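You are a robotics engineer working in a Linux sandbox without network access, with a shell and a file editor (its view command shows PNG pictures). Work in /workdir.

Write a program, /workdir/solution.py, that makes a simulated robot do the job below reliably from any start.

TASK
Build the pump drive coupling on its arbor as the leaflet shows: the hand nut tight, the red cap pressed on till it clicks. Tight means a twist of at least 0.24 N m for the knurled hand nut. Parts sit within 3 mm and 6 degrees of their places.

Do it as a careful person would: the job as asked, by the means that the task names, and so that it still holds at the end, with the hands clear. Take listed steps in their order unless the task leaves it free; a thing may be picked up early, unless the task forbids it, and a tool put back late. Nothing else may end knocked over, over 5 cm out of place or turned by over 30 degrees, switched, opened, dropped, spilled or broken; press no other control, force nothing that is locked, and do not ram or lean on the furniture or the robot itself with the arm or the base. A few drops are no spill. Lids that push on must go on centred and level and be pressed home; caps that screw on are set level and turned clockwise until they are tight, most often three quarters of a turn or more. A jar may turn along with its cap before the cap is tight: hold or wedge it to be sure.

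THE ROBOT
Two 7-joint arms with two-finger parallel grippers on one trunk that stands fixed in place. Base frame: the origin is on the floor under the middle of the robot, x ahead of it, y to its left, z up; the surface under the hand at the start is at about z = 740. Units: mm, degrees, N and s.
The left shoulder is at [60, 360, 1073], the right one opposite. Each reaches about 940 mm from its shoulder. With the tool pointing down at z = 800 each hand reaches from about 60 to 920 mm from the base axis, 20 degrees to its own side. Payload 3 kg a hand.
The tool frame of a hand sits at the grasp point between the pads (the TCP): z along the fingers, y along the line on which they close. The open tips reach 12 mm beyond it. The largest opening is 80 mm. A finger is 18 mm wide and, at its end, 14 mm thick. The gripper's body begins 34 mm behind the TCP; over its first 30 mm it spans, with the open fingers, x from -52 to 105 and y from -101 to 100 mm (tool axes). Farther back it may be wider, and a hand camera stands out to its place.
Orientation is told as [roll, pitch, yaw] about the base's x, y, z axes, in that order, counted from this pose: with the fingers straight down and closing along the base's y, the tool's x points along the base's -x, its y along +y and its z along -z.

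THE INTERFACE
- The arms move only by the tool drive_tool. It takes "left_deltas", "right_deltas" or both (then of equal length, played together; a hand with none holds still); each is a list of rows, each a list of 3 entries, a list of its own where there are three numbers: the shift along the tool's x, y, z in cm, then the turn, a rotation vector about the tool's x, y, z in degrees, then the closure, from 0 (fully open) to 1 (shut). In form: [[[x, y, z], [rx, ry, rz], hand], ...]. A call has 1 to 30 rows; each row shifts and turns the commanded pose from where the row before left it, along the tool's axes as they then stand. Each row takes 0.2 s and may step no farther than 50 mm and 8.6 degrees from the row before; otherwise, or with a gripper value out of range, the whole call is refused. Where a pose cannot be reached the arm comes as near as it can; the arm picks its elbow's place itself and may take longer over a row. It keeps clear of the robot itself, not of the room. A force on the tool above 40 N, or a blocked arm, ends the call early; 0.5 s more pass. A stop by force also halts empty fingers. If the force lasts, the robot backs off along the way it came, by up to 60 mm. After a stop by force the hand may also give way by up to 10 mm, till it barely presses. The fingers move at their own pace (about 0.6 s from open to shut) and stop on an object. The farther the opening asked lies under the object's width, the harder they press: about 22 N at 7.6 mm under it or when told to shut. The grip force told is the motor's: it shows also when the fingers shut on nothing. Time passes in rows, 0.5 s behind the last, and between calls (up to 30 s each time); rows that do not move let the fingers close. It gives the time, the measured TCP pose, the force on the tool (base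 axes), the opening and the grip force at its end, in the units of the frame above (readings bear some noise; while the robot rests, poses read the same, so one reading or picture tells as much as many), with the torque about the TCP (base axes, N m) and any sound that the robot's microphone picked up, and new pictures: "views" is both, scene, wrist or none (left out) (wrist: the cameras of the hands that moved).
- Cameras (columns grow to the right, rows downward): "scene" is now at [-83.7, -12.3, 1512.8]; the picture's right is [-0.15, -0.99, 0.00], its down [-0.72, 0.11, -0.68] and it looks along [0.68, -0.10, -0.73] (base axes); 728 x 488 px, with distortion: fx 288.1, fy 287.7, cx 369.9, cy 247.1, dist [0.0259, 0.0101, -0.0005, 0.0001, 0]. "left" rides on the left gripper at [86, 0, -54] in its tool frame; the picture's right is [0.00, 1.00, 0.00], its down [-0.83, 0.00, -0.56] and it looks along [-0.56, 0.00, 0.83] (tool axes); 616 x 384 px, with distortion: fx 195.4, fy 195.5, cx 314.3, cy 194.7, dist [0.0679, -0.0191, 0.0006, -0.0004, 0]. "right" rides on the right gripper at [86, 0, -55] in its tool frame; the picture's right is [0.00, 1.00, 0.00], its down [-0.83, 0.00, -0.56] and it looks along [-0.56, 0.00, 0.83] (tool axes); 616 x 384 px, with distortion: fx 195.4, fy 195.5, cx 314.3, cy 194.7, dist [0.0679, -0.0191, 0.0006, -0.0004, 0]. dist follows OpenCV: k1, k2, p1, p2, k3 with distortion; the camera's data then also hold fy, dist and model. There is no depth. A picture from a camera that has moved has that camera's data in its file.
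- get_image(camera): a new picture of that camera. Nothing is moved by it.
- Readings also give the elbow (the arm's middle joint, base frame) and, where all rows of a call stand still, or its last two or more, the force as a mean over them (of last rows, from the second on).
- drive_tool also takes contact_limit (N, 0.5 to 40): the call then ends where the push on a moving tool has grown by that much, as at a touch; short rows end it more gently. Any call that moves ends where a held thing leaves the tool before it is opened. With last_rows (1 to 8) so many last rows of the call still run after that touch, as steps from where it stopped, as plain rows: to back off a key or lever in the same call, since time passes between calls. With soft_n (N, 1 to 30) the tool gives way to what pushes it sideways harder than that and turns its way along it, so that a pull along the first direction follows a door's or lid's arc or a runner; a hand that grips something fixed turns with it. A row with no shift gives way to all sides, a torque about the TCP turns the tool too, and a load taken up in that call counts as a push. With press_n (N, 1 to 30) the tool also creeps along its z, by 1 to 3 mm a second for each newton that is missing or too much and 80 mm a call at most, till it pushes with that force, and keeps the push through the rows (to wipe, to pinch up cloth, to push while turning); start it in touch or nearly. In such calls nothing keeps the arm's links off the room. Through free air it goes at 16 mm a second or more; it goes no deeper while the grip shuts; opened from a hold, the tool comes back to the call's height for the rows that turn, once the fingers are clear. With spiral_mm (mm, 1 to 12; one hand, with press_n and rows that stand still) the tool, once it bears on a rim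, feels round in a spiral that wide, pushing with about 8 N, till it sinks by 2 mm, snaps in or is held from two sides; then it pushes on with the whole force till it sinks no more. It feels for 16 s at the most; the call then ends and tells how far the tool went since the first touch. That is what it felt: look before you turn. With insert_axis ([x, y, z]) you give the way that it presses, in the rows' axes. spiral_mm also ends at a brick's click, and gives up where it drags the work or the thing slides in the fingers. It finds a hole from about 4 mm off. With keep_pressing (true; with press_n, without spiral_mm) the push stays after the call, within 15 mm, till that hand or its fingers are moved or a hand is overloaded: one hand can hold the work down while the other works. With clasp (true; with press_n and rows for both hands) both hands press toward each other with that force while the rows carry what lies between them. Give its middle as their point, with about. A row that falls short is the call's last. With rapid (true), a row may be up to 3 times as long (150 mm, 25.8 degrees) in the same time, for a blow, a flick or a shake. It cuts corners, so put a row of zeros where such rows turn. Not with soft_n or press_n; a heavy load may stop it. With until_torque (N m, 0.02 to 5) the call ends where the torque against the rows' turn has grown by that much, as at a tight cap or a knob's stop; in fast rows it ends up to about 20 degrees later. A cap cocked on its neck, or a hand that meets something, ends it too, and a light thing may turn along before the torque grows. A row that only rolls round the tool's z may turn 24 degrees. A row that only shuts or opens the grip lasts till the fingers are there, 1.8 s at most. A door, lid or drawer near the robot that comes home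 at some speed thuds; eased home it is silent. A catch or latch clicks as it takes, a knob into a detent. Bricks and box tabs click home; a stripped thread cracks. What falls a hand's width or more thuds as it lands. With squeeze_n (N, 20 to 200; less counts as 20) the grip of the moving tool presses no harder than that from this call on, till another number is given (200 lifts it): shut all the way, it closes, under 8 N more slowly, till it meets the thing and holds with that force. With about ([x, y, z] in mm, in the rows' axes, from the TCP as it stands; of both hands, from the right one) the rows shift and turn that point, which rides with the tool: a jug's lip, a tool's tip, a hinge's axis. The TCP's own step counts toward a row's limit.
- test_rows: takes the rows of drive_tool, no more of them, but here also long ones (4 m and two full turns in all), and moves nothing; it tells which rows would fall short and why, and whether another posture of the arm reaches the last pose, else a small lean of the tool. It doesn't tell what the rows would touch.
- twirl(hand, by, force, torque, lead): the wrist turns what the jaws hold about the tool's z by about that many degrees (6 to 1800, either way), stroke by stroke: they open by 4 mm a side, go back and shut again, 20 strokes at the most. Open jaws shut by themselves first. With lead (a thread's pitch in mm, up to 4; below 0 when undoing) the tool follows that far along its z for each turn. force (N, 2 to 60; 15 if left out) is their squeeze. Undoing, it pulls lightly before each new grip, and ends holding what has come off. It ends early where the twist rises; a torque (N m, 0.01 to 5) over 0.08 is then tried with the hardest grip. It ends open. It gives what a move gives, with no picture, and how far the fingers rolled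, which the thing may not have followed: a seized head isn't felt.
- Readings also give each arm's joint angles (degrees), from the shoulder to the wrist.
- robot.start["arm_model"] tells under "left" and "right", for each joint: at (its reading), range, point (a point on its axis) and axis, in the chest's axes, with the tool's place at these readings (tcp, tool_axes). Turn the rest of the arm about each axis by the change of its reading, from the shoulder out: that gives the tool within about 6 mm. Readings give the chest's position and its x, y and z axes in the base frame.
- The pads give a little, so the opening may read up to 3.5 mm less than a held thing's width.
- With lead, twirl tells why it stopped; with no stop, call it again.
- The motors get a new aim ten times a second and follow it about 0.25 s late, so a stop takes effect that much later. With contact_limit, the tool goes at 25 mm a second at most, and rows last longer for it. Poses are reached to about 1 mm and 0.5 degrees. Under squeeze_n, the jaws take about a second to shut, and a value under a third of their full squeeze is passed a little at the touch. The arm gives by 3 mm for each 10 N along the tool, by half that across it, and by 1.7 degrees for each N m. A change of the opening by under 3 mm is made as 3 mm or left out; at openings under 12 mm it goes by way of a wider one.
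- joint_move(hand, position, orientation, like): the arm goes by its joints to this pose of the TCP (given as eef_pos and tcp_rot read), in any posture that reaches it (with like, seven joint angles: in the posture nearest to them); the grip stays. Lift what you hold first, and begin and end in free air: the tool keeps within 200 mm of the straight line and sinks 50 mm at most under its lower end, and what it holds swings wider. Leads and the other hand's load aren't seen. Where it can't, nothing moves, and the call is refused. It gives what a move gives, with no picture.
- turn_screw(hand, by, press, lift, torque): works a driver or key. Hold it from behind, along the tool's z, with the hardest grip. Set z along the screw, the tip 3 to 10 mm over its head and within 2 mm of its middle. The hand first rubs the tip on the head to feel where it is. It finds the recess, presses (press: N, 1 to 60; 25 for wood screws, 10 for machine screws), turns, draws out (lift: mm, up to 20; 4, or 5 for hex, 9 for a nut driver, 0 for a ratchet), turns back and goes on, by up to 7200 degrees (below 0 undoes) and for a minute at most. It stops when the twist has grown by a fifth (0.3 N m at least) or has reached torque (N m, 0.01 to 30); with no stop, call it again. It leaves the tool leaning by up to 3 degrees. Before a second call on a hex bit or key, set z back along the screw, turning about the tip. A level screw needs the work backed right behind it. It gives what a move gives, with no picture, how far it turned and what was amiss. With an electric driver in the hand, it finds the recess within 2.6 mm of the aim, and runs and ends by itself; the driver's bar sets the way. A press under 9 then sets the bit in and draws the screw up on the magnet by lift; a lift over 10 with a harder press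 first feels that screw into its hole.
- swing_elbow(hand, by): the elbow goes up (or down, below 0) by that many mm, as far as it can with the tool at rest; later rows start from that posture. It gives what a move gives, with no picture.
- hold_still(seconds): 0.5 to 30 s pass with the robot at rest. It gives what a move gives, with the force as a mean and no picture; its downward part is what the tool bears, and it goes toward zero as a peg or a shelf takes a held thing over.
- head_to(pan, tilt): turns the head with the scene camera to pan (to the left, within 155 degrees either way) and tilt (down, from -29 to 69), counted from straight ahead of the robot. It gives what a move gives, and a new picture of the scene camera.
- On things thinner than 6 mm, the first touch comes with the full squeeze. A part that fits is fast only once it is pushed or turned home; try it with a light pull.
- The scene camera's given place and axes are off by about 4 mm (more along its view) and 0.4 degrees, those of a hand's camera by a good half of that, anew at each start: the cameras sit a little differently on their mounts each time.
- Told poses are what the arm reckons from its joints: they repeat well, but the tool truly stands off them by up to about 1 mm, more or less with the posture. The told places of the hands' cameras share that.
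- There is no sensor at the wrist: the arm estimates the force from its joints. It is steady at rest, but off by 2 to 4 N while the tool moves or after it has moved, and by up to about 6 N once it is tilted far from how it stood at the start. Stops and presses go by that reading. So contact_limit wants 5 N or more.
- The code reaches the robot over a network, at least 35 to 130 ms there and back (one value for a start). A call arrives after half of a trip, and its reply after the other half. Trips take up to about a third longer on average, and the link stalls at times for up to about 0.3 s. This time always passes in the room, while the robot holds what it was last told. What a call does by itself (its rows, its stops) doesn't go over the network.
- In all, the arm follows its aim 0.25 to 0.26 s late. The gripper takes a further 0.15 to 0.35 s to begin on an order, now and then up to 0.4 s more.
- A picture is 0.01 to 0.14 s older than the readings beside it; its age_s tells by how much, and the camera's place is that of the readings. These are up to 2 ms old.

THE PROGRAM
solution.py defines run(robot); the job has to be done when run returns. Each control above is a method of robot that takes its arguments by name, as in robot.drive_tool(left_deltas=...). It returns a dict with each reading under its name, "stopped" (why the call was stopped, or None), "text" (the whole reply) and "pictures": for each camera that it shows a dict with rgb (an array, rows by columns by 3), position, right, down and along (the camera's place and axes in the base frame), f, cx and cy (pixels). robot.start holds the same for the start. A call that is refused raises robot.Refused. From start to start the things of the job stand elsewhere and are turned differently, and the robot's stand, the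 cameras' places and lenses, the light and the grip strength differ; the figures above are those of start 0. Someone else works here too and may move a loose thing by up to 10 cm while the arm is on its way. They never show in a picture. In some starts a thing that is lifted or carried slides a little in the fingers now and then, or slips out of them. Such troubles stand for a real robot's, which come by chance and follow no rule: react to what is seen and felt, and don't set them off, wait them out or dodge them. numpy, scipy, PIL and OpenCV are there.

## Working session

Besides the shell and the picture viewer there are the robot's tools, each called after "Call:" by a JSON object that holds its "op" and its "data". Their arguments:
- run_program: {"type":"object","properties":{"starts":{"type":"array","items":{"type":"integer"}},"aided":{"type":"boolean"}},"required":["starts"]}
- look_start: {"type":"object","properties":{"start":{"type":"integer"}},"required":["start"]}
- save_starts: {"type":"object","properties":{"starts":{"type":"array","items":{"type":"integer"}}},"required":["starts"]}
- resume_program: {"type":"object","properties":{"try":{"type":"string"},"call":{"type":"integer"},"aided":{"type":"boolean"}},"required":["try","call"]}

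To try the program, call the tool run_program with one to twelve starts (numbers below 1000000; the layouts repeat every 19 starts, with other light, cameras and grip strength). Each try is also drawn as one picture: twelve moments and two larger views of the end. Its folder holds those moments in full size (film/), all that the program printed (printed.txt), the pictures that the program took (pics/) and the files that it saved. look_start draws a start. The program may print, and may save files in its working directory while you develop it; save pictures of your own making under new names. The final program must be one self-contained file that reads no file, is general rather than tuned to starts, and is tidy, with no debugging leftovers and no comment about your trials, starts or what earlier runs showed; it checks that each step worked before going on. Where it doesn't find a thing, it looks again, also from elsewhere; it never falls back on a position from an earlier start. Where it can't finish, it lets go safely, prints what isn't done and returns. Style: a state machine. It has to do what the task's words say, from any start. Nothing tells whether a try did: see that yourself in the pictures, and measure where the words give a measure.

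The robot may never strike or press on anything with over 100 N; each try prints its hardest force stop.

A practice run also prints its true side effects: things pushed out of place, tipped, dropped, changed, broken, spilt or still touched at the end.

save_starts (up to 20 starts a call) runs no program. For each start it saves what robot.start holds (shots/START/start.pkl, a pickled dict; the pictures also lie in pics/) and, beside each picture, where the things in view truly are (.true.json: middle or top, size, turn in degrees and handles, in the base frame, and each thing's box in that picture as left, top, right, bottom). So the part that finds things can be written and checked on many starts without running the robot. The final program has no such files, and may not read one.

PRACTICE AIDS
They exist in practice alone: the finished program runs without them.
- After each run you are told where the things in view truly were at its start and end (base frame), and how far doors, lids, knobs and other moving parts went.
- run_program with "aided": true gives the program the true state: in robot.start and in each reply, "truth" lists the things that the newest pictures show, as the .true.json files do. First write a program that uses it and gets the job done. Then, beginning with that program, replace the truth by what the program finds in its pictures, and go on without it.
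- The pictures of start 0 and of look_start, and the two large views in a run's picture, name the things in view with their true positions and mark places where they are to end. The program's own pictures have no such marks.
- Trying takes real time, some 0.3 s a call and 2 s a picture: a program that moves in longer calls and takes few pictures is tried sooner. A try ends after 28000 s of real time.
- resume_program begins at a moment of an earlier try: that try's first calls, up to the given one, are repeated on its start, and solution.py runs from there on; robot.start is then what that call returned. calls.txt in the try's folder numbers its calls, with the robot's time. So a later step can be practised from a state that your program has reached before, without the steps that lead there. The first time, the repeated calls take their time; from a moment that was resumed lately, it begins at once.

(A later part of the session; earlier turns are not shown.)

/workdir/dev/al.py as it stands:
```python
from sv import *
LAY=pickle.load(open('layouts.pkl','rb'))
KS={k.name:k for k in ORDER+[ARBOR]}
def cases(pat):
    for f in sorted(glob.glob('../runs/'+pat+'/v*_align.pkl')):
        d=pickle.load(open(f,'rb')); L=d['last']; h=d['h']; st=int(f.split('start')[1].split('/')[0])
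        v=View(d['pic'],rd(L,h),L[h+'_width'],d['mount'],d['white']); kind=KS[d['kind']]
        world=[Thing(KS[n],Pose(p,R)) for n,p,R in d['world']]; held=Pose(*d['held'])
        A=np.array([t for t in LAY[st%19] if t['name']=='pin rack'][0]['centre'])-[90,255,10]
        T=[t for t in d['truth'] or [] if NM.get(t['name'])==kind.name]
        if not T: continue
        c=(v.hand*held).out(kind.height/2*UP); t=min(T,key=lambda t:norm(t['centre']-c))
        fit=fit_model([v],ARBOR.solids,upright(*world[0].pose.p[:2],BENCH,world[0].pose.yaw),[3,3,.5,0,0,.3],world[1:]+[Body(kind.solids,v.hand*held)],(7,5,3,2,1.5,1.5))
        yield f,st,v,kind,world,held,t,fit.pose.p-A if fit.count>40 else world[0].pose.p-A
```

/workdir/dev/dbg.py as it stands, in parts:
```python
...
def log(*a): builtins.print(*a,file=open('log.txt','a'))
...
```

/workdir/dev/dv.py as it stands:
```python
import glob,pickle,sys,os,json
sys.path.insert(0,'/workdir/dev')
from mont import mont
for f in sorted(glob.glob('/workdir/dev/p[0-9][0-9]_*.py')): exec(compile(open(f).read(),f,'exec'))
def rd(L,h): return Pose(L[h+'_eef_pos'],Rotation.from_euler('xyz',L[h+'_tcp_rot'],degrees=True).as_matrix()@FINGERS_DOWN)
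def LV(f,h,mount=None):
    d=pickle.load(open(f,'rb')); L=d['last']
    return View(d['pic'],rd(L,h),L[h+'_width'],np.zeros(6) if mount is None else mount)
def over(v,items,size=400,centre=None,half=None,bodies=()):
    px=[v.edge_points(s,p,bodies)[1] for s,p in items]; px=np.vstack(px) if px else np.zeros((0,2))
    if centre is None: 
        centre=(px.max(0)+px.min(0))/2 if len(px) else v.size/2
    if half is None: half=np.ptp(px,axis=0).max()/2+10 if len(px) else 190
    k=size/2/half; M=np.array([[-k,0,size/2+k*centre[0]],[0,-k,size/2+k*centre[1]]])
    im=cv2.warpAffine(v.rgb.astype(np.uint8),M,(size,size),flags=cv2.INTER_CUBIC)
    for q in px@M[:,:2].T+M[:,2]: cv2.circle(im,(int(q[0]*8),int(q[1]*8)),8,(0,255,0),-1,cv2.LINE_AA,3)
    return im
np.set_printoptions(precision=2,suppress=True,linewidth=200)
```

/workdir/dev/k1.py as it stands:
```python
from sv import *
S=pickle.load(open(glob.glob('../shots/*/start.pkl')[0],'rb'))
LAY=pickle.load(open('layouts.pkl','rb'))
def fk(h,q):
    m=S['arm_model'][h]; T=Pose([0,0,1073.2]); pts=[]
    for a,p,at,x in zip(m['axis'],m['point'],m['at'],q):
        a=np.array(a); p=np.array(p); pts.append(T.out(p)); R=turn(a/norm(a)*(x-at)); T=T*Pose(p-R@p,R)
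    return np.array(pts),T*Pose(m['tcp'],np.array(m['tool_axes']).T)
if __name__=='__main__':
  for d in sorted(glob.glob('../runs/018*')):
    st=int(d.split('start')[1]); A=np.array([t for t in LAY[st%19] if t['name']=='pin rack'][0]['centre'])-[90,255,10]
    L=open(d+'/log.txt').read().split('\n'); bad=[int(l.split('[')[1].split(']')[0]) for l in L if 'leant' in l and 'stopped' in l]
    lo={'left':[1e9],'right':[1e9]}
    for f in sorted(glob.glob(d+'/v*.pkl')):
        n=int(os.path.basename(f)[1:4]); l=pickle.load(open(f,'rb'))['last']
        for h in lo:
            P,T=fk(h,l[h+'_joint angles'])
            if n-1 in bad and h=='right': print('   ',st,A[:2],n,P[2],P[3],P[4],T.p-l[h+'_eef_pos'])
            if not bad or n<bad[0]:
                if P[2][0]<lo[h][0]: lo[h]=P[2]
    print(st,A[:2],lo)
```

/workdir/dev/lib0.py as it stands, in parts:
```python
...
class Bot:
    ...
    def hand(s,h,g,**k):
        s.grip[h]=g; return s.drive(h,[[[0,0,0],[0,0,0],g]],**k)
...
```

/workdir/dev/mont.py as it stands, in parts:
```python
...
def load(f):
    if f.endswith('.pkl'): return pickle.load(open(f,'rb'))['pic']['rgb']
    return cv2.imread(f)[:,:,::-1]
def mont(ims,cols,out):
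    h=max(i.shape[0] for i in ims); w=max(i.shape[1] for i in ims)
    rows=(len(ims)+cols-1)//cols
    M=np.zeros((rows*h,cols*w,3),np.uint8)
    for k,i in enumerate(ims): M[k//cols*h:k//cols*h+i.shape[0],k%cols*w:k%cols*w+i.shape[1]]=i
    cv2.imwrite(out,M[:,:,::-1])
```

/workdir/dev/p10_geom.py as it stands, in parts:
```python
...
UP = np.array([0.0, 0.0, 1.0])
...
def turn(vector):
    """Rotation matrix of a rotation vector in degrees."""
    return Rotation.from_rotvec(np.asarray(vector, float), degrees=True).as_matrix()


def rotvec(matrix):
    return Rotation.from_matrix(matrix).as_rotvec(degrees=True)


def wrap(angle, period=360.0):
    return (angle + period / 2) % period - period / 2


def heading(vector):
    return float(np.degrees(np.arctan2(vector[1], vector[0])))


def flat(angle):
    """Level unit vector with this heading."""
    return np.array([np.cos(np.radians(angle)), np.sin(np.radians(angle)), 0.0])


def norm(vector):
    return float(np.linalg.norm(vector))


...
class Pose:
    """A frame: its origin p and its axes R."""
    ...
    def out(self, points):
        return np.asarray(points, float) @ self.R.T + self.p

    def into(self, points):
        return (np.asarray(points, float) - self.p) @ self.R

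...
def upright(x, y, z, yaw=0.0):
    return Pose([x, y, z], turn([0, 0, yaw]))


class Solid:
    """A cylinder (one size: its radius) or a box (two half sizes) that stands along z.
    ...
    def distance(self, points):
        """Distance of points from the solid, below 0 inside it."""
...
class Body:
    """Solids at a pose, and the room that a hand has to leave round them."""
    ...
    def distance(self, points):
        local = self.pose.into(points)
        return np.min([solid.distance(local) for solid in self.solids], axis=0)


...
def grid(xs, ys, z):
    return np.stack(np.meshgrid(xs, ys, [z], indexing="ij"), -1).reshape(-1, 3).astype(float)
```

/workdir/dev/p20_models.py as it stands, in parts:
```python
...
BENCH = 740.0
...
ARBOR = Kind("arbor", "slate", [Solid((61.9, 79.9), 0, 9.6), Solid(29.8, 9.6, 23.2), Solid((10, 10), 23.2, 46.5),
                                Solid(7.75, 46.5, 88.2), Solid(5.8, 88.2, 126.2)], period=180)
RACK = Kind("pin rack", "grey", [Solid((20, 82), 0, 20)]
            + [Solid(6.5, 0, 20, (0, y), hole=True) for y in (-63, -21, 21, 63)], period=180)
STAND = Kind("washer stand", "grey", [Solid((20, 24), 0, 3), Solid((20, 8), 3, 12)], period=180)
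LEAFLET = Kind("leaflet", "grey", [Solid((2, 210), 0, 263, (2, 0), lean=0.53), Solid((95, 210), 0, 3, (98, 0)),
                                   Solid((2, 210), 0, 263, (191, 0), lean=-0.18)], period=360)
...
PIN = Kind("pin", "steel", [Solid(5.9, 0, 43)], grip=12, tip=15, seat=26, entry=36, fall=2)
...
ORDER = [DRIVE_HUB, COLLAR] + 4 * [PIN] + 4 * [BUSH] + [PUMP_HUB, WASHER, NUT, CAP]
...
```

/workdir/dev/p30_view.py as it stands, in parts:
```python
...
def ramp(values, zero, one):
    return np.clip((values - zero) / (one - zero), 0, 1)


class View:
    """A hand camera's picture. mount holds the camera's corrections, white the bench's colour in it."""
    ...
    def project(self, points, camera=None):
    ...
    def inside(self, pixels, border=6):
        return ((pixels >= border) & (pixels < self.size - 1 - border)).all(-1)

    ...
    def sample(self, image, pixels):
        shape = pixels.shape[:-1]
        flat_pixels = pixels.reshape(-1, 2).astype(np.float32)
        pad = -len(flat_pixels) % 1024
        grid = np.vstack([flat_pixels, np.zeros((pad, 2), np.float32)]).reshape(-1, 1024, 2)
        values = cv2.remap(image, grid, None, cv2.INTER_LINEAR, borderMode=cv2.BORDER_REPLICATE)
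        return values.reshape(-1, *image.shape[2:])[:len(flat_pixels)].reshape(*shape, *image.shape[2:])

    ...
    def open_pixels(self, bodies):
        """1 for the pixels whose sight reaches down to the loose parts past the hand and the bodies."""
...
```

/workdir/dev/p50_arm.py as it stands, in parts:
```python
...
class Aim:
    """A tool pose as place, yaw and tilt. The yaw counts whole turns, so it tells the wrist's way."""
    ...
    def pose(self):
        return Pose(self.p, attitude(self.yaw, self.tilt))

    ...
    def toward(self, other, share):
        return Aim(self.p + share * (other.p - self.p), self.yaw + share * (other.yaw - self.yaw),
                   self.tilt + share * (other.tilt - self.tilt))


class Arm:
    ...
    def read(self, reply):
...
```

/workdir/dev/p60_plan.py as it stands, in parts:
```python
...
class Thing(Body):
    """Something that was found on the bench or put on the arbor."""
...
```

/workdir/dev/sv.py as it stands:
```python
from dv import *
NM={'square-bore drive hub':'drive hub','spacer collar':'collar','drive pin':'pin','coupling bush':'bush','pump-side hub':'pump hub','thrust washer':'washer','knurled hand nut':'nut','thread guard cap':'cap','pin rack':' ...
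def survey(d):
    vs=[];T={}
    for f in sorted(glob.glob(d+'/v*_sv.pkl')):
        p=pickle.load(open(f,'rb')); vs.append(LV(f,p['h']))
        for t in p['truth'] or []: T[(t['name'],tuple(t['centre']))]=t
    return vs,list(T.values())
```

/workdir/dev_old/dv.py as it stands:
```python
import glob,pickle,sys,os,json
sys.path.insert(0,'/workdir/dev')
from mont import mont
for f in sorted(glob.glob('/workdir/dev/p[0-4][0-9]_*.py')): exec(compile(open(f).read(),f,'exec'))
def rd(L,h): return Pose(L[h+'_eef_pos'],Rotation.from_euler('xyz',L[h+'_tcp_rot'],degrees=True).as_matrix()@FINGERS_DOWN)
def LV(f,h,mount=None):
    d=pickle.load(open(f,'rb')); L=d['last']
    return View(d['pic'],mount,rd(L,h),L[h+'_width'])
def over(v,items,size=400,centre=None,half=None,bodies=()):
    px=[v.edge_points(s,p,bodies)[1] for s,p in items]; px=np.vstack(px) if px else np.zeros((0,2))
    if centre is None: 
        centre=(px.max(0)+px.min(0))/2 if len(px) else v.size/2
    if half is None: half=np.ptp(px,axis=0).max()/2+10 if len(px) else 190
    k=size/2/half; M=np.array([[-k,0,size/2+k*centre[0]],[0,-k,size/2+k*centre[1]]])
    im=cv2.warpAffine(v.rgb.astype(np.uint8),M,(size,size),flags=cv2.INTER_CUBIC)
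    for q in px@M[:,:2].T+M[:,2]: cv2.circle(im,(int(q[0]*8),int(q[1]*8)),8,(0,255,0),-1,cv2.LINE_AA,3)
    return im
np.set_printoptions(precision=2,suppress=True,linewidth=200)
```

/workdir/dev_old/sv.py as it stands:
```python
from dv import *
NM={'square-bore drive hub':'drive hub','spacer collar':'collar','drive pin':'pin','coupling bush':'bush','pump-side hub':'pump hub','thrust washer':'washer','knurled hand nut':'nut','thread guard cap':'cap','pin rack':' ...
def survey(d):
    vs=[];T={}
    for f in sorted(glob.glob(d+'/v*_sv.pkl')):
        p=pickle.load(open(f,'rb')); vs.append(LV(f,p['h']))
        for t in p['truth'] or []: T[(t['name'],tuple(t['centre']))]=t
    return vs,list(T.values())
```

View /workdir/runs/018_start14/film.png

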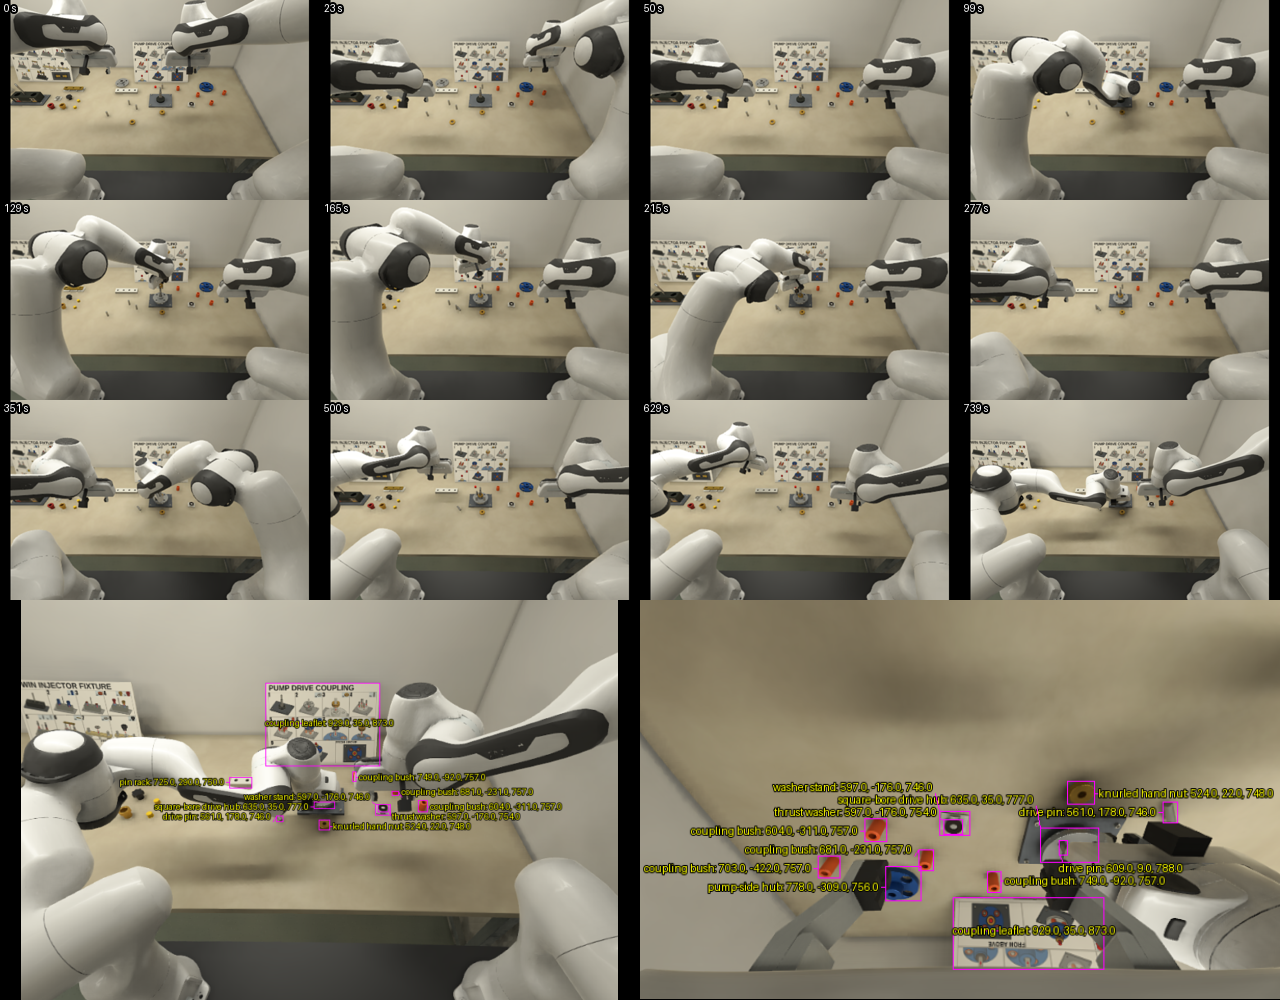

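```bash
cd /workdir/dev; cat > k2.py <<'E'
from k1 import *
def jac(h,q):
    m=S['arm_model'][h]; T=Pose([0,0,1073.2]); P=[];A=[]
    for a,p,at,x in zip(m['axis'],m['point'],m['at'],q):
        a=np.array(a); p=np.array(p); P.append(T.out(p)); A.append(T.R@a); R=turn(a/norm(a)*(x-at)); T=T*Pose(p-R@p,R)
    E=T*Pose(m['tcp'],np.array(m['tool_axes']).T); P=np.array(P);A=np.array(A)
    return E,np.vstack([np.cross(A,E.p-P).T/1000,A.T])
def follow(h,q,a,b,W=np.ones(7)):
    q=np.array(q,float)
    for s in np.linspace(0,1,31)[1:]:
        t=a.toward(b,s).pose
        for _ in range(2):
            E,J=jac(h,q); e=np.r_[(t.p-E.p)/1000,np.radians(rotvec(t.R@E.R.T))]
            q+=np.degrees(W*np.linalg.pinv(J*W)@e if False else W*(np.linalg.pinv(J*W)@e))
    return q
if __name__=='__main__':
  fs=sorted(glob.glob('../runs/018_start14/v*_*.pkl')); D={int(os.path.basename(f)[1:4]):pickle.load(open(f,'rb')) for f in fs}
  for a,b in [(13,15),(15,17),(17,19),(19,21),(21,23),(23,25),(87,89),(89,91),(91,93),(136,138),(213,215),(215,217),(217,219),(247,249),(251,253),(4,6),(6,8),(8,10),(29,31),(31,33)]:
    h=D[b]['h']; la,lb=D[a]['last'],D[b]['last']
    def aim(l): 
        p=rd(l,h); y=heading(p.R[:,1])-90; return Aim(p.p,y,np.degrees(np.arctan2(-p.R[:,2]@flat(y),-p.R[2,2])))
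    A,B=aim(la),aim(lb); B.yaw=A.yaw+wrap(B.yaw-A.yaw)
    q=follow(h,la[h+'_joint angles'],A,B); print(a,b,h,np.round(np.array(lb[h+'_joint angles'])-la[h+'_joint angles']),np.round(q-lb[h+'_joint angles'],1))
E
OMP_NUM_THREADS=1 python3 k2.py
```

```text
13 15 right [ -2.  37.   0. -50.   7.  13.  -6.] [ 0.5  0.  -0.5  0.   0.2  0.1 -0.2]
15 17 right [ 15.   9.   6. -15.  -3.   6.  22.] [ 0.5  0.  -0.6 -0.1  0.3 -0.  -0.2]
17 19 right [  9. -34.   2.  50.  -2. -17.  12.] [-1.7  0.   1.6  0.1 -0.  -0.  -0. ]
19 21 right [  0.  36.   1. -47.  -0.  11.   1.] [ 0.5  0.  -0.5  0.   0.3 -0.  -0.2]
21 23 right [-13.   1.  16.  -0. -12.   1. -83.] [ 0.2 -0.  -0.3 -0.1  0.3 -0.  -0.2]
23 25 right [-12.   4.  16.  -0. -13.   2. -83.] [ 0.1  0.  -0.   0.   0.2 -0.1 -0.2]
87 89 right [ -2.  41.  -2. -46. -25.   8.  14.] [-0.9  0.1  1.  -0.  -0.3 -0.   0.2]
89 91 right [ 20.  12.   3. -17.  -6.   7.  24.] [ 0.1 -0.1 -0.2  0.1  0.2 -0.2 -0.1]
91 93 right [  0. -35.   9.  46.  20. -15.   0.] [-1.8 -0.2  1.7  0.1  0.3 -0.1 -0.3]
136 138 right [ 1. 12. -2. -2. -2. -9.  2.] [ 0.5  0.1 -0.6 -0.3  0.3  0.2 -0.1]
213 215 right [ -4.  40.   1. -48.  22.  11. -17.] [ 1.2  0.3 -1.4 -0.1  0.8  0.1 -0.5]
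215 217 right [ 14.   9.   6. -16.  -0.   6.  21.] [-0.1 -0.   0.1  0.  -0.1 -0.  -0. ]
217 219 right [ 11. -34.   3.  48. -11. -16.  18.] [ 2.  -0.1 -1.9  0.1 -0.  -0.1  0.1]
247 249 right [ -8.  47.   3. -50.  40.  14. -28.] [-0.3 -0.1  0.2  0.1 -0.3 -0.1  0.2]
251 253 right [ 24. -38.  -6.  51. -22. -20.  23.] [ 0.5  0.  -0.4  0.  -0.1 -0.   0.1]
4 6 left [ -1.  37.  -1. -50.  -2.  13.  -0.] [-0. -0. -0. -0.  0.  0.  0.]
6 8 left [ 17.   9.   4. -15.  -3.   6.  22.] [-0.1  0.1  0.1 -0.   0.  -0.   0. ]
8 10 left [  4. -34.   5.  50.   4. -17.   9.] [ 0.1  0.1 -0.1 -0.   0.  -0.  -0. ]
29 31 left [-14.   2.  16.  -0. -11.   1. -84.] [-0.2  0.1  0.1  0.  -0.1 -0.   0.1]
31 33 left [-13.   5.  15.  -1. -12.   3. -82.] [-0.2  0.2  0.3 -0.  -0.1 -0.1  0. ]
```

```bash
cd /workdir; grep -v "   pic" runs/018_start11/log.txt | sed -n '/STATE take_stock/,$p' | grep -E "stock pin |grasp|close|STATE survey|nb pin |TEST" | cut -c1-170 | head -48; echo; grep -v "   pic" runs/018_start17/log.txt | sed -n '/STATE choose cap/,$p' | cut -c1-170| head -24;  grep "stock cap" runs/018_start17/log.txt | head -3
```

```text
   stock pin rack [724.53 240.16 739.92] 0 0.78 err [-0.5  0.2 -0.1] tilt 0 yaw -0.0
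   stock pin [743.29 -39.11 740.  ] 0 0.89 err [ 0.3 -0.1 -0.5] tilt 0
   stock pin [479.09 119.89 740.  ] 0 0.83 err [ 0.1 -0.1 -0.5] tilt 0
   stock pin [470.24 166.9  739.99] 0 0.8 err [ 0.2 -1.1 -0.5] tilt 0
   stock pin [706.01 -28.22 740.  ] 0 0.74 err [ 2.   0.8 -0.5] tilt 0
  grasp left [611.88 171.89 768.87] -110 45 62 13.04 [295.9, 269.0, 1279.0]
   nb pin [-1.74  0.2   0.  ] 0.81 14
   nb pin [0. 0. 0.] 0.0 0
   nb pin [0. 0. 0.] 0.0 0
   nb pin rack [-0.28 -0.5  -0.08] 0.99 129
  close [-1.42 -0.92  0.15] 22.05 0.84 213 err [-0.8 -0.  -0. ] tilt 0 yaw -0.9
  grasp left [536.62 298.15 754.01] -50 0 57 13.79 [271.9, 174.0, 1238.1]
   nb pin [-1.45  0.51 -0.01] 0.93 18
   nb pin [-1.14  1.21 -0.01] 0.98 22
   nb pin rack [-0.29 -0.47 -0.02] 0.94 112
  close [-1.14 -1.05  0.13] 0.0 0.85 79 err [-0.5 -0.9  0. ] tilt 0
  grasp left [479.09 119.89 768.92] -70 15 34 11.85 [288.2, 242.8, 1275.1]
   nb pin [-0.89 -1.01  0.  ] 0.84 12
   nb pin [ 2.26 -2.49 -0.  ] 0.63 11
  close [-1.01 -0.09 -0.  ] 0.0 0.79 33 err [-0.9 -0.2 -0.5] tilt 0
   TEST right hand : row 5 (row 5: the arm would meet the other arm; short by 132.0 mm and 0.0 degrees; no clear posture reaches the last pose
  grasp right [470.24 166.9  768.92] 90 15 34 10.94 [-40.1, -266.0, 1369.0]
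   nb pin [2.45 3.39 0.  ] 0.57 15
  close [ 2.58  2.22 -0.02] 0.0 0.69 35 err [ 2.8  1.1 -0.5] tilt 0
  grasp left [743.29 -39.11 768.92] -180 15 34 14.86 [-30.9, 418.3, 1381.1]
   nb pin [-1.19 -0.6   0.  ] 0.8 16
   nb pin [-2.71 -0.59  0.  ] 0.9 17
  close [-0.94 -0.55  0.01] 0.0 0.6 37 err [-0.7 -0.7 -0.5] tilt 0
  grasp right [706.01 -28.22 768.92] -40 15 22 29.63 [-41.0, -225.0, 1353.1]
   nb pin [ 1.24 -0.45 -0.  ] 0.45 13
  close [-0.22 -0.19 -0.  ] 0.0 0.43 29 err [ 1.8  0.6 -0.5] tilt 0
STATE survey pin 269.3
STATE take_stock pin 297.9
   stock pin rack [725.79 240.61 739.87] 0 0.79 err [ 0.8  0.6 -0.1] tilt 0 yaw -0.1
   stock pin [ 869.4  -339.77  740.  ] 0 0.23 err [ 165.4 -310.8   -0.5] tilt 0
STATE survey pin 297.9
STATE take_stock pin 332.6
   stock pin rack [725.53 240.33 739.98] 0 0.76 err [ 0.5  0.3 -0. ] tilt 0 yaw -0.1
   stock pin [704.43 -28.7  739.99] 0 0.92 err [ 0.4  0.3 -0.5] tilt 0
STATE survey pin 332.6
STATE take_stock pin 367.4
   stock pin rack [725.65 240.22 739.98] 0 0.8 err [ 0.7  0.2 -0. ] tilt 0 yaw -0.1
   stock pin [704.41 -28.4  739.99] 0 0.91 err [ 0.4  0.6 -0.5] tilt 0
STATE survey pin 367.4
STATE take_stock pin 401.8
   stock pin rack [725.39 240.36 739.93] 0 0.75 err [ 0.4  0.4 -0.1] tilt 0 yaw -0.1
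   stock pin [572.57   2.7  740.  ] 0 0.34 err [-36.4  -8.3 -26.5] tilt 0
  grasp right [570.48   3.07 769.85] 170 45 34 29.35 [131.9, -313.9, 1387.9]

STATE choose cap 710.2
  grasp left [766.48 181.43 753.99] 0 0 38 4.18 [-34.9, 373.9, 1385.0]
STATE approach cap 455.9
   nb cap [-0.82  0.23  0.  ] 0.77 14
   nb pin rack [-0.1   0.19 -0.09] 0.78 167
  close [-0.05  0.77  0.  ] 0.0 0.04 31 err [-26.6  60.2  -0.4] tilt 0
STATE survey cap 721.9
STATE take_stock cap 749.4
   stock leaflet [824.39  70.59 740.22] 1 1.0 err [-90.6  -3.4  -1.3] tilt 0 yaw -0.5
   stock pin rack [724.32 340.03 739.91] 0 0.81 err [-0.7  0.  -0.1] tilt 0 yaw -0.3
   stock cap [792.17 122.15 739.98] 0 0.92 err [-0.8  0.2 -0.4] tilt 0
STATE choose cap 749.4
STATE survey cap 749.4
   [344] the right forearm leant on something, up to 39 N | stopped in row 8 (right hand): the arm was blocked; the commanded pose is now the measured one
   [345] the right forearm leant on something, up to 13 N
   [347] the right forearm leant on something, up to 12 N
   [349] the right forearm leant on something, up to 7 N
   [351] the right forearm leant on something, up to 16 N
STATE take_stock cap 778.0
   stock leaflet [824.39  70.59 740.22] 1 1.0 err [-90.6  -3.4  -1.3] tilt 0 yaw -0.5
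   stock pin rack [724.8  340.39 739.84] 0 0.82 err [-0.2  0.4 -0.2] tilt 0 yaw -0.2
   stock cap [792.85 122.87 739.99] 0 0.93 err [-0.2  0.9 -0.4] tilt 0
STATE choose cap 778.0
STATE survey cap 778.0
   stock cap [766.48 181.43 739.99] 0 0.96 err [-0.5  0.4 -0.4] tilt 0
STATE take_stock cap 749.4
   stock cap [792.17 122.15 739.98] 0 0.92 err [-0.8  0.2 -0.4] tilt 0
```

```bash
cd /workdir; grep -v "   pic" runs/018_start18/log.txt | sed -n '/STATE take_stock/,$p' | grep -E "stock (pin|collar|bush) [[]|grasp|close|STATE survey|TEST|inhand|width" | cut -c1-150 | head -75
```

```text
   stock bush [760.78  25.85 739.99] 0 0.94 err [-1.2 -0.1 -0.5] tilt 0
   stock bush [ 694.46 -172.07  739.99] 0 0.89 err [-1.5 -0.1 -0.5] tilt 0
   stock bush [ 886.52 -397.97  740.  ] 0 0.86 err [ 0.5 -2.  -0.5] tilt 0
   stock bush [ 759.79 -361.03  739.99] 0 0.81 err [-0.2 -1.  -0.5] tilt 0
   stock collar [660.62 318.77 739.99] 0 0.94 err [ 0.6  0.8 -0.1] tilt 0
   stock pin [770.14  66.59 739.98] 0 0.95 err [ 0.1  0.6 -0.5] tilt 0
   stock pin [506.6  301.65 740.  ] 0 0.83 err [ 0.6  0.7 -0.5] tilt 0
   stock pin [727.59 237.27 740.01] 0 0.74 err [-0.4  0.3 -0.5] tilt 0
   stock pin [722.2  225.19 740.  ] 0 0.49 err [ -5.8 -11.8  -0.5] tilt 0
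  grasp left [886.65 323.56 768.87] -180 45 62 18.32 [333.1, 282.9, 1236.1]
  close [ 0.14 -0.2   0.04] -5.72 0.9 209 err [-0.1  0.4 -0.1] tilt 0 yaw -0.7
  width 39.6 held [-19.11  -0.    22.24]
  inhand [-0.53 -0.33 -3.08] 0.26 0.82 248 err [ 0.1  0.7 -0.8] tilt 0 yaw 1.8
  grasp left [660.62 318.77 753.99] -30 0 57 14.14 [280.0, 196.0, 1250.1]
STATE survey collar 111.4
   stock bush [761.75  26.53 739.99] 0 0.92 err [-0.3  0.5 -0.5] tilt 0
   stock bush [ 694.52 -172.11  739.99] 0 0.9 err [-1.5 -0.1 -0.5] tilt 0
   stock bush [ 887.97 -397.79  740.01] 0 0.89 err [ 2.  -1.8 -0.5] tilt 0
   stock bush [ 760.11 -361.57  740.  ] 0 0.88 err [ 0.1 -1.6 -0.5] tilt 0
   stock collar [660.71 318.58 740.  ] 0 0.95 err [ 0.7  0.6 -0.1] tilt 0
   stock pin [770.29  66.62 739.99] 0 0.95 err [ 0.3  0.6 -0.5] tilt 0
   stock pin [506.48 302.02 740.01] 0 0.86 err [ 0.5  1.  -0.5] tilt 0
   stock pin [729.3  237.95 740.01] 0 0.82 err [ 1.3  1.  -0.5] tilt 0
   stock pin [1000.07 -306.97  740.  ] 0 0.31 err [ 368.1 -203.    -0.5] tilt 0
  grasp left [660.71 318.58 754.  ] -30 0 57 14.06 [-30.0, 434.2, 1378.1]
  close [-0.53  0.12  0.1 ] 0.0 0.82 77 err [ 0.2  0.7 -0. ] tilt 0
  width 34.4 held [-0.23  0.   14.2 ]
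  inhand [-0.81  0.09  0.1 ] 0.23 0.9 113 err [ 0.8  1.1 -0.3] tilt 0
  grasp left [506.48 302.02 768.93] -50 15 34 14.19 [297.0, 209.8, 1239.9]
  close [-0.76 -0.16 -0.02] 0.0 0.6 34 err [-0.3  0.9 -0.5] tilt 0
  width 11.4 held [-7.42 -0.   28.05]
  inhand [ 1.66  0.22 -0.65] -0.24 0.99 30 err [ 0.7  0.6 -1.2] tilt 0
  grasp left [729.3  237.95 768.93] 0 15 34 14.11 [312.0, 192.0, 1194.9]
  close [-1.03 -0.53  0.02] 0.0 0.88 33 err [ 0.3  0.4 -0.5] tilt 0
  width 11.4 held [-6.94  0.   28.34]
  inhand [ 0.63 -0.79 -1.37] -0.19 0.93 34 err [-0.4  1.  -1.8] tilt 0
  grasp left [770.29  66.62 768.91] -130 15 34 14.7 [305.9, 267.9, 1267.9]
  close [0.59 0.48 0.02] 0.0 0.93 32 err [ 0.9  1.1 -0.5] tilt 0
  width 11.4 held [-7.24  0.   27.87]
  inhand [ 0.83  0.06 -1.11] -0.23 1.0 31 err [ 0.5 -0.1 -1.3] tilt 0
STATE survey pin 272.1
   stock bush [ 694.55 -172.26  739.99] 0 0.92 err [-1.5 -0.3 -0.5] tilt 0
   stock bush [761.8   26.63 739.99] 0 0.91 err [-0.2  0.6 -0.5] tilt 0
   stock bush [ 889.04 -398.96  740.03] 0 0.86 err [ 3.  -3.  -0.5] tilt 0
   stock bush [ 760.3  -361.88  740.  ] 0 0.85 err [ 0.3 -1.9 -0.5] tilt 0
   stock pin [1017.7  -308.24  740.  ] 0 0.37 err [ 385.7 -204.2   -0.5] tilt 0
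STATE survey pin 300.9
   stock bush [ 694.5  -172.08  739.99] 0 0.93 err [-1.5 -0.1 -0.5] tilt 0
   stock bush [761.59  26.54 739.99] 0 0.92 err [-0.4  0.5 -0.5] tilt 0
   stock bush [ 759.51 -361.04  739.99] 0 0.89 err [-0.5 -1.  -0.5] tilt 0
   stock bush [ 886.37 -397.48  740.  ] 0 0.87 err [ 0.4 -1.5 -0.5] tilt 0
STATE survey pin 333.4
   stock bush [ 694.75 -172.16  739.99] 0 0.94 err [-1.2 -0.2 -0.5] tilt 0
   stock bush [ 759.65 -360.79  739.99] 0 0.91 err [-0.3 -0.8 -0.5] tilt 0
   stock bush [ 886.69 -397.63  740.  ] 0 0.87 err [ 0.7 -1.6 -0.5] tilt 0
   stock bush [761.87  26.87 739.99] 0 0.86 err [-0.1  0.9 -0.5] tilt 0
   stock pin [814.92  64.78 739.99] 0 0.23 err [102.9  54.8 -26.5] tilt 0
  grasp right [812.8   64.78 769.84] 180 45 34 38.64 [94.8, -313.9, 1394.8]
  close [-0.06  0.32 -0.  ] 0.0 0.0 21 err [102.9  55.1 -26.5] tilt 0
STATE survey pin 383.7
   stock bush [ 694.69 -172.13  739.99] 0 0.9 err [-1.3 -0.1 -0.5] tilt 0
   stock bush [ 759.65 -361.33  739.99] 0 0.89 err [-0.4 -1.3 -0.5] tilt 0
   stock bush [761.23  26.25 739.99] 0 0.88 err [-0.8  0.2 -0.5] tilt 0
   stock bush [ 886.3  -397.48  739.99] 0 0.87 err [ 0.3 -1.5 -0.5] tilt 0
   stock pin [625.5  -97.2  740.01] 0 0.33 err [-6.5  6.8 -0.5] tilt 0
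  grasp right [625.5  -97.2  768.93] 90 15 34 21.2 [-37.0, -364.0, 1385.0]
  close [1.71 1.16 0.  ] 0.0 0.32 34 err [-4.8  8.  -0.5] tilt 0
STATE survey pin 433.6
   stock bush [761.83  26.46 739.99] 0 0.93 err [-0.2  0.5 -0.5] tilt 0
   stock bush [ 694.57 -172.41  739.99] 0 0.91 err [-1.4 -0.4 -0.5] tilt 0
   stock bush [ 760.51 -362.02  740.  ] 0 0.89 err [ 0.5 -2.  -0.5] tilt 0
   stock bush [ 888.77 -398.5   740.02] 0 0.83 err [ 2.8 -2.5 -0.5] tilt 0
   stock pin [620.49  45.22 740.  ] 0 0.36 err [-39.5  33.2 -26.5] tilt 0
  grasp right [620.49  45.22 768.92] 170 15 34 21.4 [-34.0, -393.1, 1383.9]
  close [ 0.25  0.83 -0.  ] 0.0 0.0 27 err [-39.3  34.  -26.5] tilt 0
```

```bash
cd /workdir/dev; cat > v1.py <<'E'
from sv import *
import sys
def crop(v,p,half=28,size=200):
    c=v.project(np.array([p],float))[0]
    k=size/2/half; M=np.array([[-k,0,size/2+k*c[0]],[0,-k,size/2+k*c[1]]])
    return cv2.warpAffine(v.rgb.astype(np.uint8),M,(size,size),flags=cv2.INTER_CUBIC)
def views(run,lo,hi):
    out=[]
    for f in sorted(glob.glob(f'../runs/{run}/v*.pkl')):
        n=int(os.path.basename(f)[1:4]); d=pickle.load(open(f,'rb'))
        if lo<=n<=hi: out.append(LV(f,d['h'],d.get('mount')))
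    return out
if __name__=='__main__':
    ims=[]
    for run,p in (('018_start18',(632,-104,760)),('018_start11',(704,-29,760)),('018_start14',(559,180,746)),('018_start9',(626,203,746))):
        fs=[int(os.path.basename(f)[1:4]) for f in sorted(glob.glob(f'../runs/{run}/v*_sv.pkl'))]
        vs=views(run,fs[0],fs[7]); ims+=[crop(v,p,28,160) for v in vs[:8]]
    mont(ims,8,'/tmp/a.png')
E
OMP_NUM_THREADS=1 python3 v1.py
```

```text
(no output)
```

View /tmp/a.png

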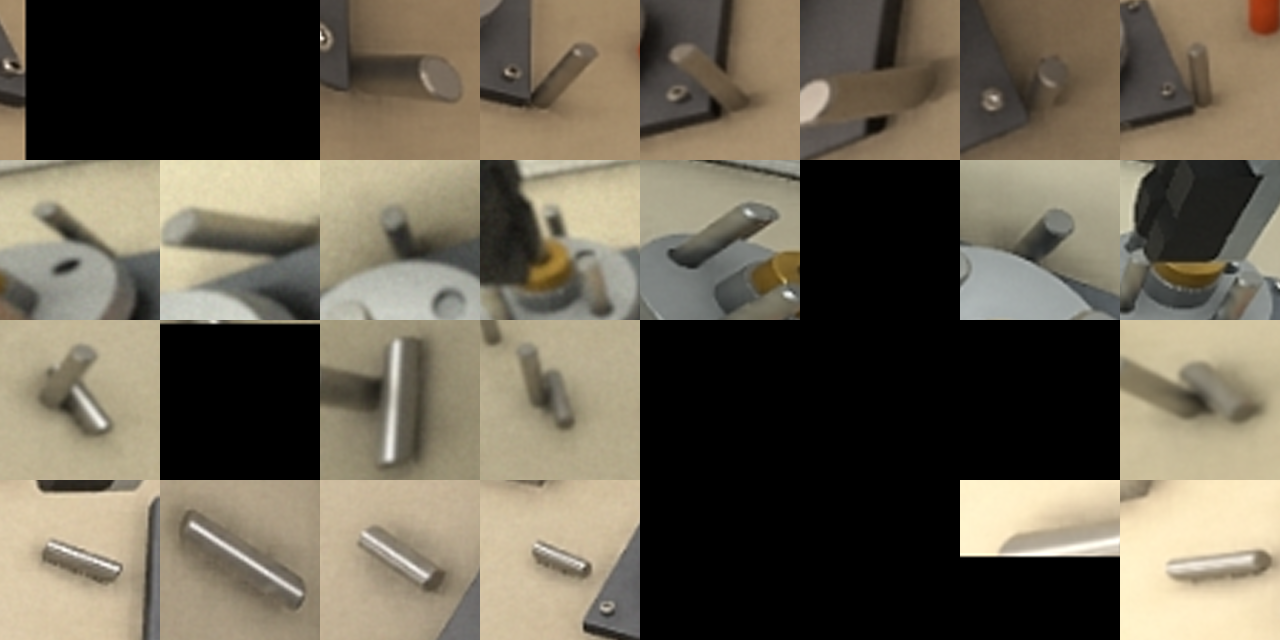

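```bash
cd /workdir/dev; cat > v2.py <<'E'
from al import *
import collections
res=collections.defaultdict(list)
for f,st,v,kind,world,held,t,off in cases('01[678]*'):
    c=(v.hand*held).out(kind.height/2*UP); d=upright(0,0,0,heading(v.hand.R[:,1])-90).into(np.array(t['centre'])+off*[1,1,0]-c)
    res[kind.name].append(d)
    if np.abs(d).max()>3 or t['tilt']>2: print(f[8:],kind.name,d,t['tilt'])
for k,r in res.items(): r=np.array(r); print(k,len(r),np.median(r,0),np.percentile(np.abs(r-np.median(r,0)),80,axis=0))
E
OMP_NUM_THREADS=1 python3 v2.py
```

```text
017_start2/v220_r_align.pkl bush [-3.21 -0.4  -0.12] 1
017_start2/v252_r_align.pkl washer [3.46 1.28 0.1 ] 1
017_start4/v149_r_align.pkl pin [ -0.28   1.28 -14.78] 1
017_start4/v162_r_align.pkl pin [ 0.27  1.29 -9.98] 2
017_start4/v174_r_align.pkl pin [-1.06  0.94 -9.28] 1
017_start4/v186_r_align.pkl pin [-0.12  0.78 -9.58] 4
017_start4/v198_r_align.pkl pin [-0.68  1.12 -8.98] 4
017_start4/v210_r_align.pkl pin [-1.36  0.96 -8.88] 3
017_start4/v222_r_align.pkl pin [-2.21  0.94 -8.78] 5
017_start4/v234_r_align.pkl pin [-1.79  0.82 -8.98] 6
017_start5/v064_r_align.pkl collar [4.01 1.52 0.94] 0
017_start5/v184_r_align.pkl bush [4.23 0.94 1.17] 0
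017_start5/v358_l_align.pkl cap [-3.05  1.15  1.86] 90
018_start12/v140_l_align.pkl pin [5.62 0.59 3.38] 0
018_start12/v244_r_align.pkl washer [3.39 0.7  0.73] 1
018_start14/v168_r_align.pkl pin [  4.05  -1.13 -19.69] 1
018_start17/v193_r_align.pkl bush [ 3.64 -0.17  0.29] 0
018_start18/v322_r_align.pkl pin [-9.5  -2.4   1.19] 0
018_start8/v062_r_align.pkl collar [3.37 0.18 0.55] 1
drive hub 18 [ 0.04 -0.03  0.32] [0.77 1.16 0.77]
collar 18 [-0.15  0.23  0.1 ] [0.72 0.76 0.52]
pin 71 [-0.07  0.26  0.52] [1.26 1.31 0.79]
bush 42 [0.3  0.39 0.48] [2.07 1.65 0.6 ]
pump hub 9 [0.23 0.09 0.13] [1.31 1.31 0.46]
washer 9 [-0.33  0.35  0.31] [2.13 1.23 0.42]
nut 9 [-0.37 -0.18  0.23] [1.24 1.24 0.78]
cap 8 [0.7  0.05 1.05] [0.77 0.79 0.8 ]
```

```bash
cd /workdir/dev; cat > pins.py <<'E'
"""collect survey sets with truth -> sets.pkl (lists of files + world)"""
from sv import *
LAY=pickle.load(open('layouts.pkl','rb'))
KS={k.name:k for k in ORDER}; KS.update(rack=RACK,stand=STAND)
def rounds(d):
    fs=sorted(glob.glob(d+'/v*.pkl')); out=[]
    sv=[f for f in fs if f.endswith('_sv.pkl')]
    if not d.split('/')[-1].startswith(('012','013')): out.append(fs[:8])
    out+=[sv[k:k+8] for k in range(0,len(sv)-7,8)]
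    return out
def load(d,fs):
    st=int(d.split('start')[1]); T={}; mounts={}
    for f in sorted(glob.glob(d+'/v*.pkl')):
        if len(mounts)==2: break
        if f.endswith('align.pkl') or f.endswith('_sv.pkl'): pass
    ms=[np.array([float(x) for x in l.split('[')[-1].strip(' ]\n').split()]) for l in open(d+'/log.txt') if l.startswith('  calib')] if os.path.exists(d+'/log.txt') else []
    vs=[];white={}
    for f in fs:
        p=pickle.load(open(f,'rb')); h=p['h']; m=ms[h=='left'] if len(ms)==2 else np.zeros(6)
        v=View(p['pic'],rd(p['last'],h),p['last'][h+'_width'],m,white.get(h)); white[h]=v.white; vs.append(v)
        for t in p['truth'] or []: T[(t['name'],tuple(t['centre']))]=t
    T=list(T.values()); L=LAY[st%19]; tr=lambda n,T=L:[t for t in T if NM.get(t['name'])==n]
    A=np.array(tr('rack')[0]['centre'])-[90,255,10]
    Lf=tr('leaflet')[0]; LP=upright(*Lf['centre'][:2],BENCH,Lf['yaw']+90)*Pose([-90,0,0])
    wall=lambda b,d: Body([Solid((500,2000),-100,1500,(500+d,0))],upright(*A[:2],BENCH,b),12)
    B=[Thing(ARBOR,Pose(A),margin=1),Thing(LEAFLET,LP,margin=12),wall(0,395),wall(-90,625)]; loose=[]
    for t in T:
        k=NM.get(t['name'])
        if k not in KS: continue
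        th=Thing(KS[k],upright(*t['centre'][:2],t['foot_top_z'][0],t['yaw']+90)); th.t=t
        if k in('rack','stand') or t['foot_top_z'][0]>760: B.append(th)
        else: loose.append(th)
    return vs,A,B,loose
if __name__=='__main__':
    print(open('../runs/018_start18/log.txt').read()[:900])
E
OMP_NUM_THREADS=1 python3 pins.py; ls ../runs/012_start19 | head -20; grep -v "   pic" ../runs/018_start11/log.txt | grep -A8 "grasp right .706" | cut -c1-250 | head -12
```

```text
STATE find_arbor drive hub 0.0
   pic 4
   pic 6
   pic 8
   pic 10
   pic 13
   pic 15
   pic 17
   pic 19
STATE calibrate drive hub 27.6
   pic 21
   pic 23
   pic 25
  calib [683.29 -16.16 739.81] 0.01 0.78 [ 0.45  0.77  0.97 -0.19  0.08  0.04]
   pic 29
   pic 31
   pic 33
  calib [685.23 -14.59 739.75] -0.07 0.83 [ 0.96 -0.34 -1.53 -0.27  0.05  0.02]
STATE take_stock drive hub 60.4
   stock leaflet [849.29 -85.87 740.12] 1 1.0 err [-91.7  -1.9  -1.4] tilt 0 yaw 0.2
   stock pin rack [774.42 197.97 740.02] 0 0.44 err [ -0.6 -42.    0. ] tilt 0 yaw -0.1
   stock washer stand [ 666.08 -284.7   740.17] 149 1.0 err [-1.9 -1.7  0.2] tilt 0 yaw 0.1
   stock drive hub [888.78 323.56 740.02] -6 0.78 err [-0.2  0.6 -0.2] tilt 0 yaw -0.6
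   stock pump hub [ 419.17 -174.45  739.81] -28 0.84 err [-0.8 -0.4 -0.5] tilt 0 yaw -0.0
   stock bush [760.78  25.85 739.99] 0 0.94 err [-1.2 -0.1 -0.5] til
calls.txt
film
film.png
pics
printed.txt
solution.py
v004_l_sv.pkl
v006_l_sv.pkl
v008_l_sv.pkl
v010_l_sv.pkl
v013_r_sv.pkl
v015_r_sv.pkl
v017_r_sv.pkl
v019_r_sv.pkl
  grasp right [706.01 -28.22 768.92] -40 15 22 29.63 [-41.0, -225.0, 1353.1]
STATE approach pin 221.7
   nb pump hub [ 0.35 -0.94 -0.06] 0.87 56
   nb bush [ 2.18  0.92 -0.02] 0.88 41
   nb bush [ 0.97  0.41 -0.01] 0.89 37
   nb pin [ 1.24 -0.45 -0.  ] 0.45 13
  close [-0.22 -0.19 -0.  ] 0.0 0.43 29 err [ 1.8  0.6 -0.5] tilt 0
STATE grip pin 267.3
   [127] stopped in row 5 (right hand): F changed by as much as was asked; ..
```

```bash
cd /workdir/dev; cat > rod.py <<'E'
from pins import *
import time
def tensor(v):
    if not hasattr(v,'J'):
        L=np.log(v.smooth+20)
        gx,gy=(cv2.Sobel(L,cv2.CV_32F,*d,ksize=3)/4 for d in ((1,0),(0,1)))
        v.J=cv2.GaussianBlur(np.dstack([(gx*gx).sum(2),(gx*gy).sum(2),(gy*gy).sum(2)]),(0,0),0.8)
    return v.J
def firm(v,px,n,SAT=0.10):
    """strength 0..1 of an edge across n"""
    J=v.sample(v.JM,px); x,y=n[...,0],n[...,1]
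    a=J[...,0]*x*x+2*J[...,1]*x*y+J[...,2]*y*y; b=J[...,0]+J[...,2]-a
    return ramp(np.sqrt(np.maximum(a,0))-np.sqrt(np.maximum(b,0)),0.01,SAT),J[...,3]
def rod_scores(views,kind,feet,axis):
    tot=np.zeros((len(feet),2)); L=kind.height; r=kind.radius
    for v in views:
        mid=feet+axis*L/2; ok=np.flatnonzero(v.inside(v.project(mid)))
        if not len(ok): continue
        f=feet[ok]; ray=mid[ok]-v.eye; dist=np.linalg.norm(ray,axis=1); side=np.cross(axis,ray); sn=np.linalg.norm(side,axis=1); side/=sn[:,None]+1e-9
        S=[];W=[]
        for s in (-r,r):
            a,b=v.project(f+s*side),v.project(f+s*side+L*axis); d=b-a; d/=np.linalg.norm(d,axis=1,keepdims=True)+1e-9
            px=a[:,None]+np.array([.15,.4,.65,.9])[:,None]*(b-a)[:,None]
            e,m=firm(v,px,np.c_[-d[:,1],d[:,0]][:,None]); S.append(e.mean(1)); W.append(m.mean(1))
        far=np.cross(side,axis)*np.sign(ray@axis)[:,None]
        E=[]
        for end,sg in ((L,1),(0,-1)):
            e,m=firm(v,v.project(f+end*axis+sg*r*far),d); E.append(e)
        w=W[0]*W[1]*(sn/dist)*(250/np.maximum(dist,250))**2
        tot[ok]+=w[:,None]*np.c_[0.6*np.sqrt(S[0]*S[1])+0.25*E[0]+0.15*E[1],np.ones(len(ok))]
    return tot[:,0]/(tot[:,1]+0.25)
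def prep(vs,B):
    for v in vs: v.JM=np.dstack([tensor(v),v.open_pixels(B)]).astype(np.float32)
if __name__=='__main__':
  for d in sorted(glob.glob('../runs/'+sys.argv[1])):
    for k,fs in enumerate(rounds(d)[:int(sys.argv[2])]):
        vs,A,B,loose=load(d,fs); pins=[t for t in loose if t.kind is PIN and t.t['tilt']<5]; B+=[t for t in loose if t.kind is not PIN]
        t0=time.time(); prep(vs,B)
        spots=grid(np.arange(280,1020,2.5),np.arange(A[1]-600,A[1]+540,2.5),BENCH)
        for b in B: spots=spots[b.distance(spots+2*UP)>3+b.margin]
        s=rod_scores(vs,PIN,spots,UP); best=[]
        for i in np.argsort(-s)[:3000]:
            if all(norm(spots[i]-spots[j])>10 for j in best): best.append(i)
            if len(best)==8: break
        lab=[(min([norm(spots[i]-p.pose.p) for p in pins],default=99),s[i]) for i in best]
        print(d[8:],k,len(pins),' '.join(f"{'*' if e<5 else ''}{x:.2f}"+(f'({e:.0f})' if 3<e<25 else '') for e,x in lab),'MISS' if sum(e<5 for e,x in lab)<len(pins) else '',round(time.time()-t0,1),flush=True)
E
OMP_NUM_THREADS=1 python3 rod.py '018*' 3
```

```text
018_start10 0 4 *0.70 *0.65 *0.64 *0.57(3) 0.38 0.37(12) 0.36(10) 0.34(14)  1.4
018_start11 0 4 *0.64 *0.64 *0.63 *0.63 0.35(12) 0.35(14) 0.34(11) 0.34(9)  1.3
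018_start11 1 1 *0.57 0.39 0.37 0.33 0.32 0.30 0.30 0.30  1.8
018_start11 2 1 *0.61 0.37(12) 0.37(9) 0.32 0.32 0.32 0.28 0.28  1.6
018_start12 0 4 *0.74 *0.63 *0.60 *0.60 0.33(13) 0.33(15) 0.33(12) 0.33  1.5
018_start13 0 4 *0.70(4) *0.64 *0.61 *0.57 0.41(14) 0.39 0.37(6) 0.34  1.4
018_start13 1 1 *0.60(5) 0.44 0.43(16) 0.41 0.41 0.36(6) 0.34 0.33  1.5
018_start13 2 1 *0.64 0.39(8) 0.37 0.36(13) 0.35 0.34 0.34 0.33  1.7
018_start14 0 4 *0.68(4) *0.64(4) *0.63 *0.57 0.34 0.32(7) 0.31(11) 0.31  1.4
018_start14 1 3 *0.67 *0.62(4) *0.62 0.35(13) 0.34 0.34(9) 0.32(16) 0.31  1.4
018_start14 2 2 *0.63 *0.62 0.33 0.32(13) 0.32(23) 0.32 0.31(12) 0.31  1.4
018_start16 0 4 *0.71 *0.68 *0.60 *0.51 0.34(9) 0.33 0.32(13) 0.32(11)  1.3
018_start17 0 4 *0.69 *0.67 *0.66 *0.63 0.35(12) 0.34 0.34(14) 0.32  1.3
018_start17 1 0 0.34 0.32 0.30 0.30 0.30 0.30 0.30 0.30  1.5
018_start17 2 0 0.31 0.30 0.30 0.29 0.29 0.28 0.28 0.28  1.6
018_start18 0 4 *0.69 *0.68 *0.63 *0.60 0.35 0.35(12) 0.35(11) 0.34  1.4
018_start18 1 4 *0.69 *0.65 *0.59 *0.53 0.42 0.42(11) 0.38 0.37(13)  1.4
018_start18 2 1 *0.63 0.42 0.34 0.33 0.32(14) 0.29 0.29 0.28  1.5
018_start4 0 4 *0.69 *0.68 *0.64 *0.60 0.39(10) 0.38(11) 0.33 0.32  1.4
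018_start4 1 1 *0.70 0.35(12) 0.34 0.33(10) 0.31 0.31 0.30 0.30  1.4
018_start4 2 0 0.39 0.31 0.31 0.30 0.29 0.29 0.29 0.29  1.5
018_start7 0 4 *0.63 *0.62 *0.59 *0.56 0.43(10) 0.42(11) 0.35(12) 0.34(13)  1.4
018_start7 1 3 *0.65 *0.63 *0.60 0.38(9) 0.34(12) 0.33 0.33(8) 0.33  1.4
018_start7 2 3 *0.66 *0.64 *0.60 0.42(14) 0.38(14) 0.33 0.32(13) 0.32  1.8
018_start8 0 4 *0.66 *0.63 *0.60 *0.51 0.44(11) 0.38(13) 0.32(13) 0.32  1.2
018_start8 1 1 *0.58 0.45(13) 0.38(11) 0.35 0.34 0.32 0.32 0.31(22)  1.5
018_start8 2 1 *0.69 0.39(11) 0.33(11) 0.32 0.32 0.31(20) 0.30 0.29  1.5
018_start9 0 4 *0.69 *0.69 *0.68 *0.65 0.35(12) 0.34(14) 0.34 0.32(12)  1.4
018_start9 1 2 *0.68 *0.65 0.44 0.42(13) 0.37(12) 0.34(14) 0.34 0.32  1.3
018_start9 2 0 0.42 0.34 0.33 0.32 0.32 0.30 0.30 0.30  1.5
```

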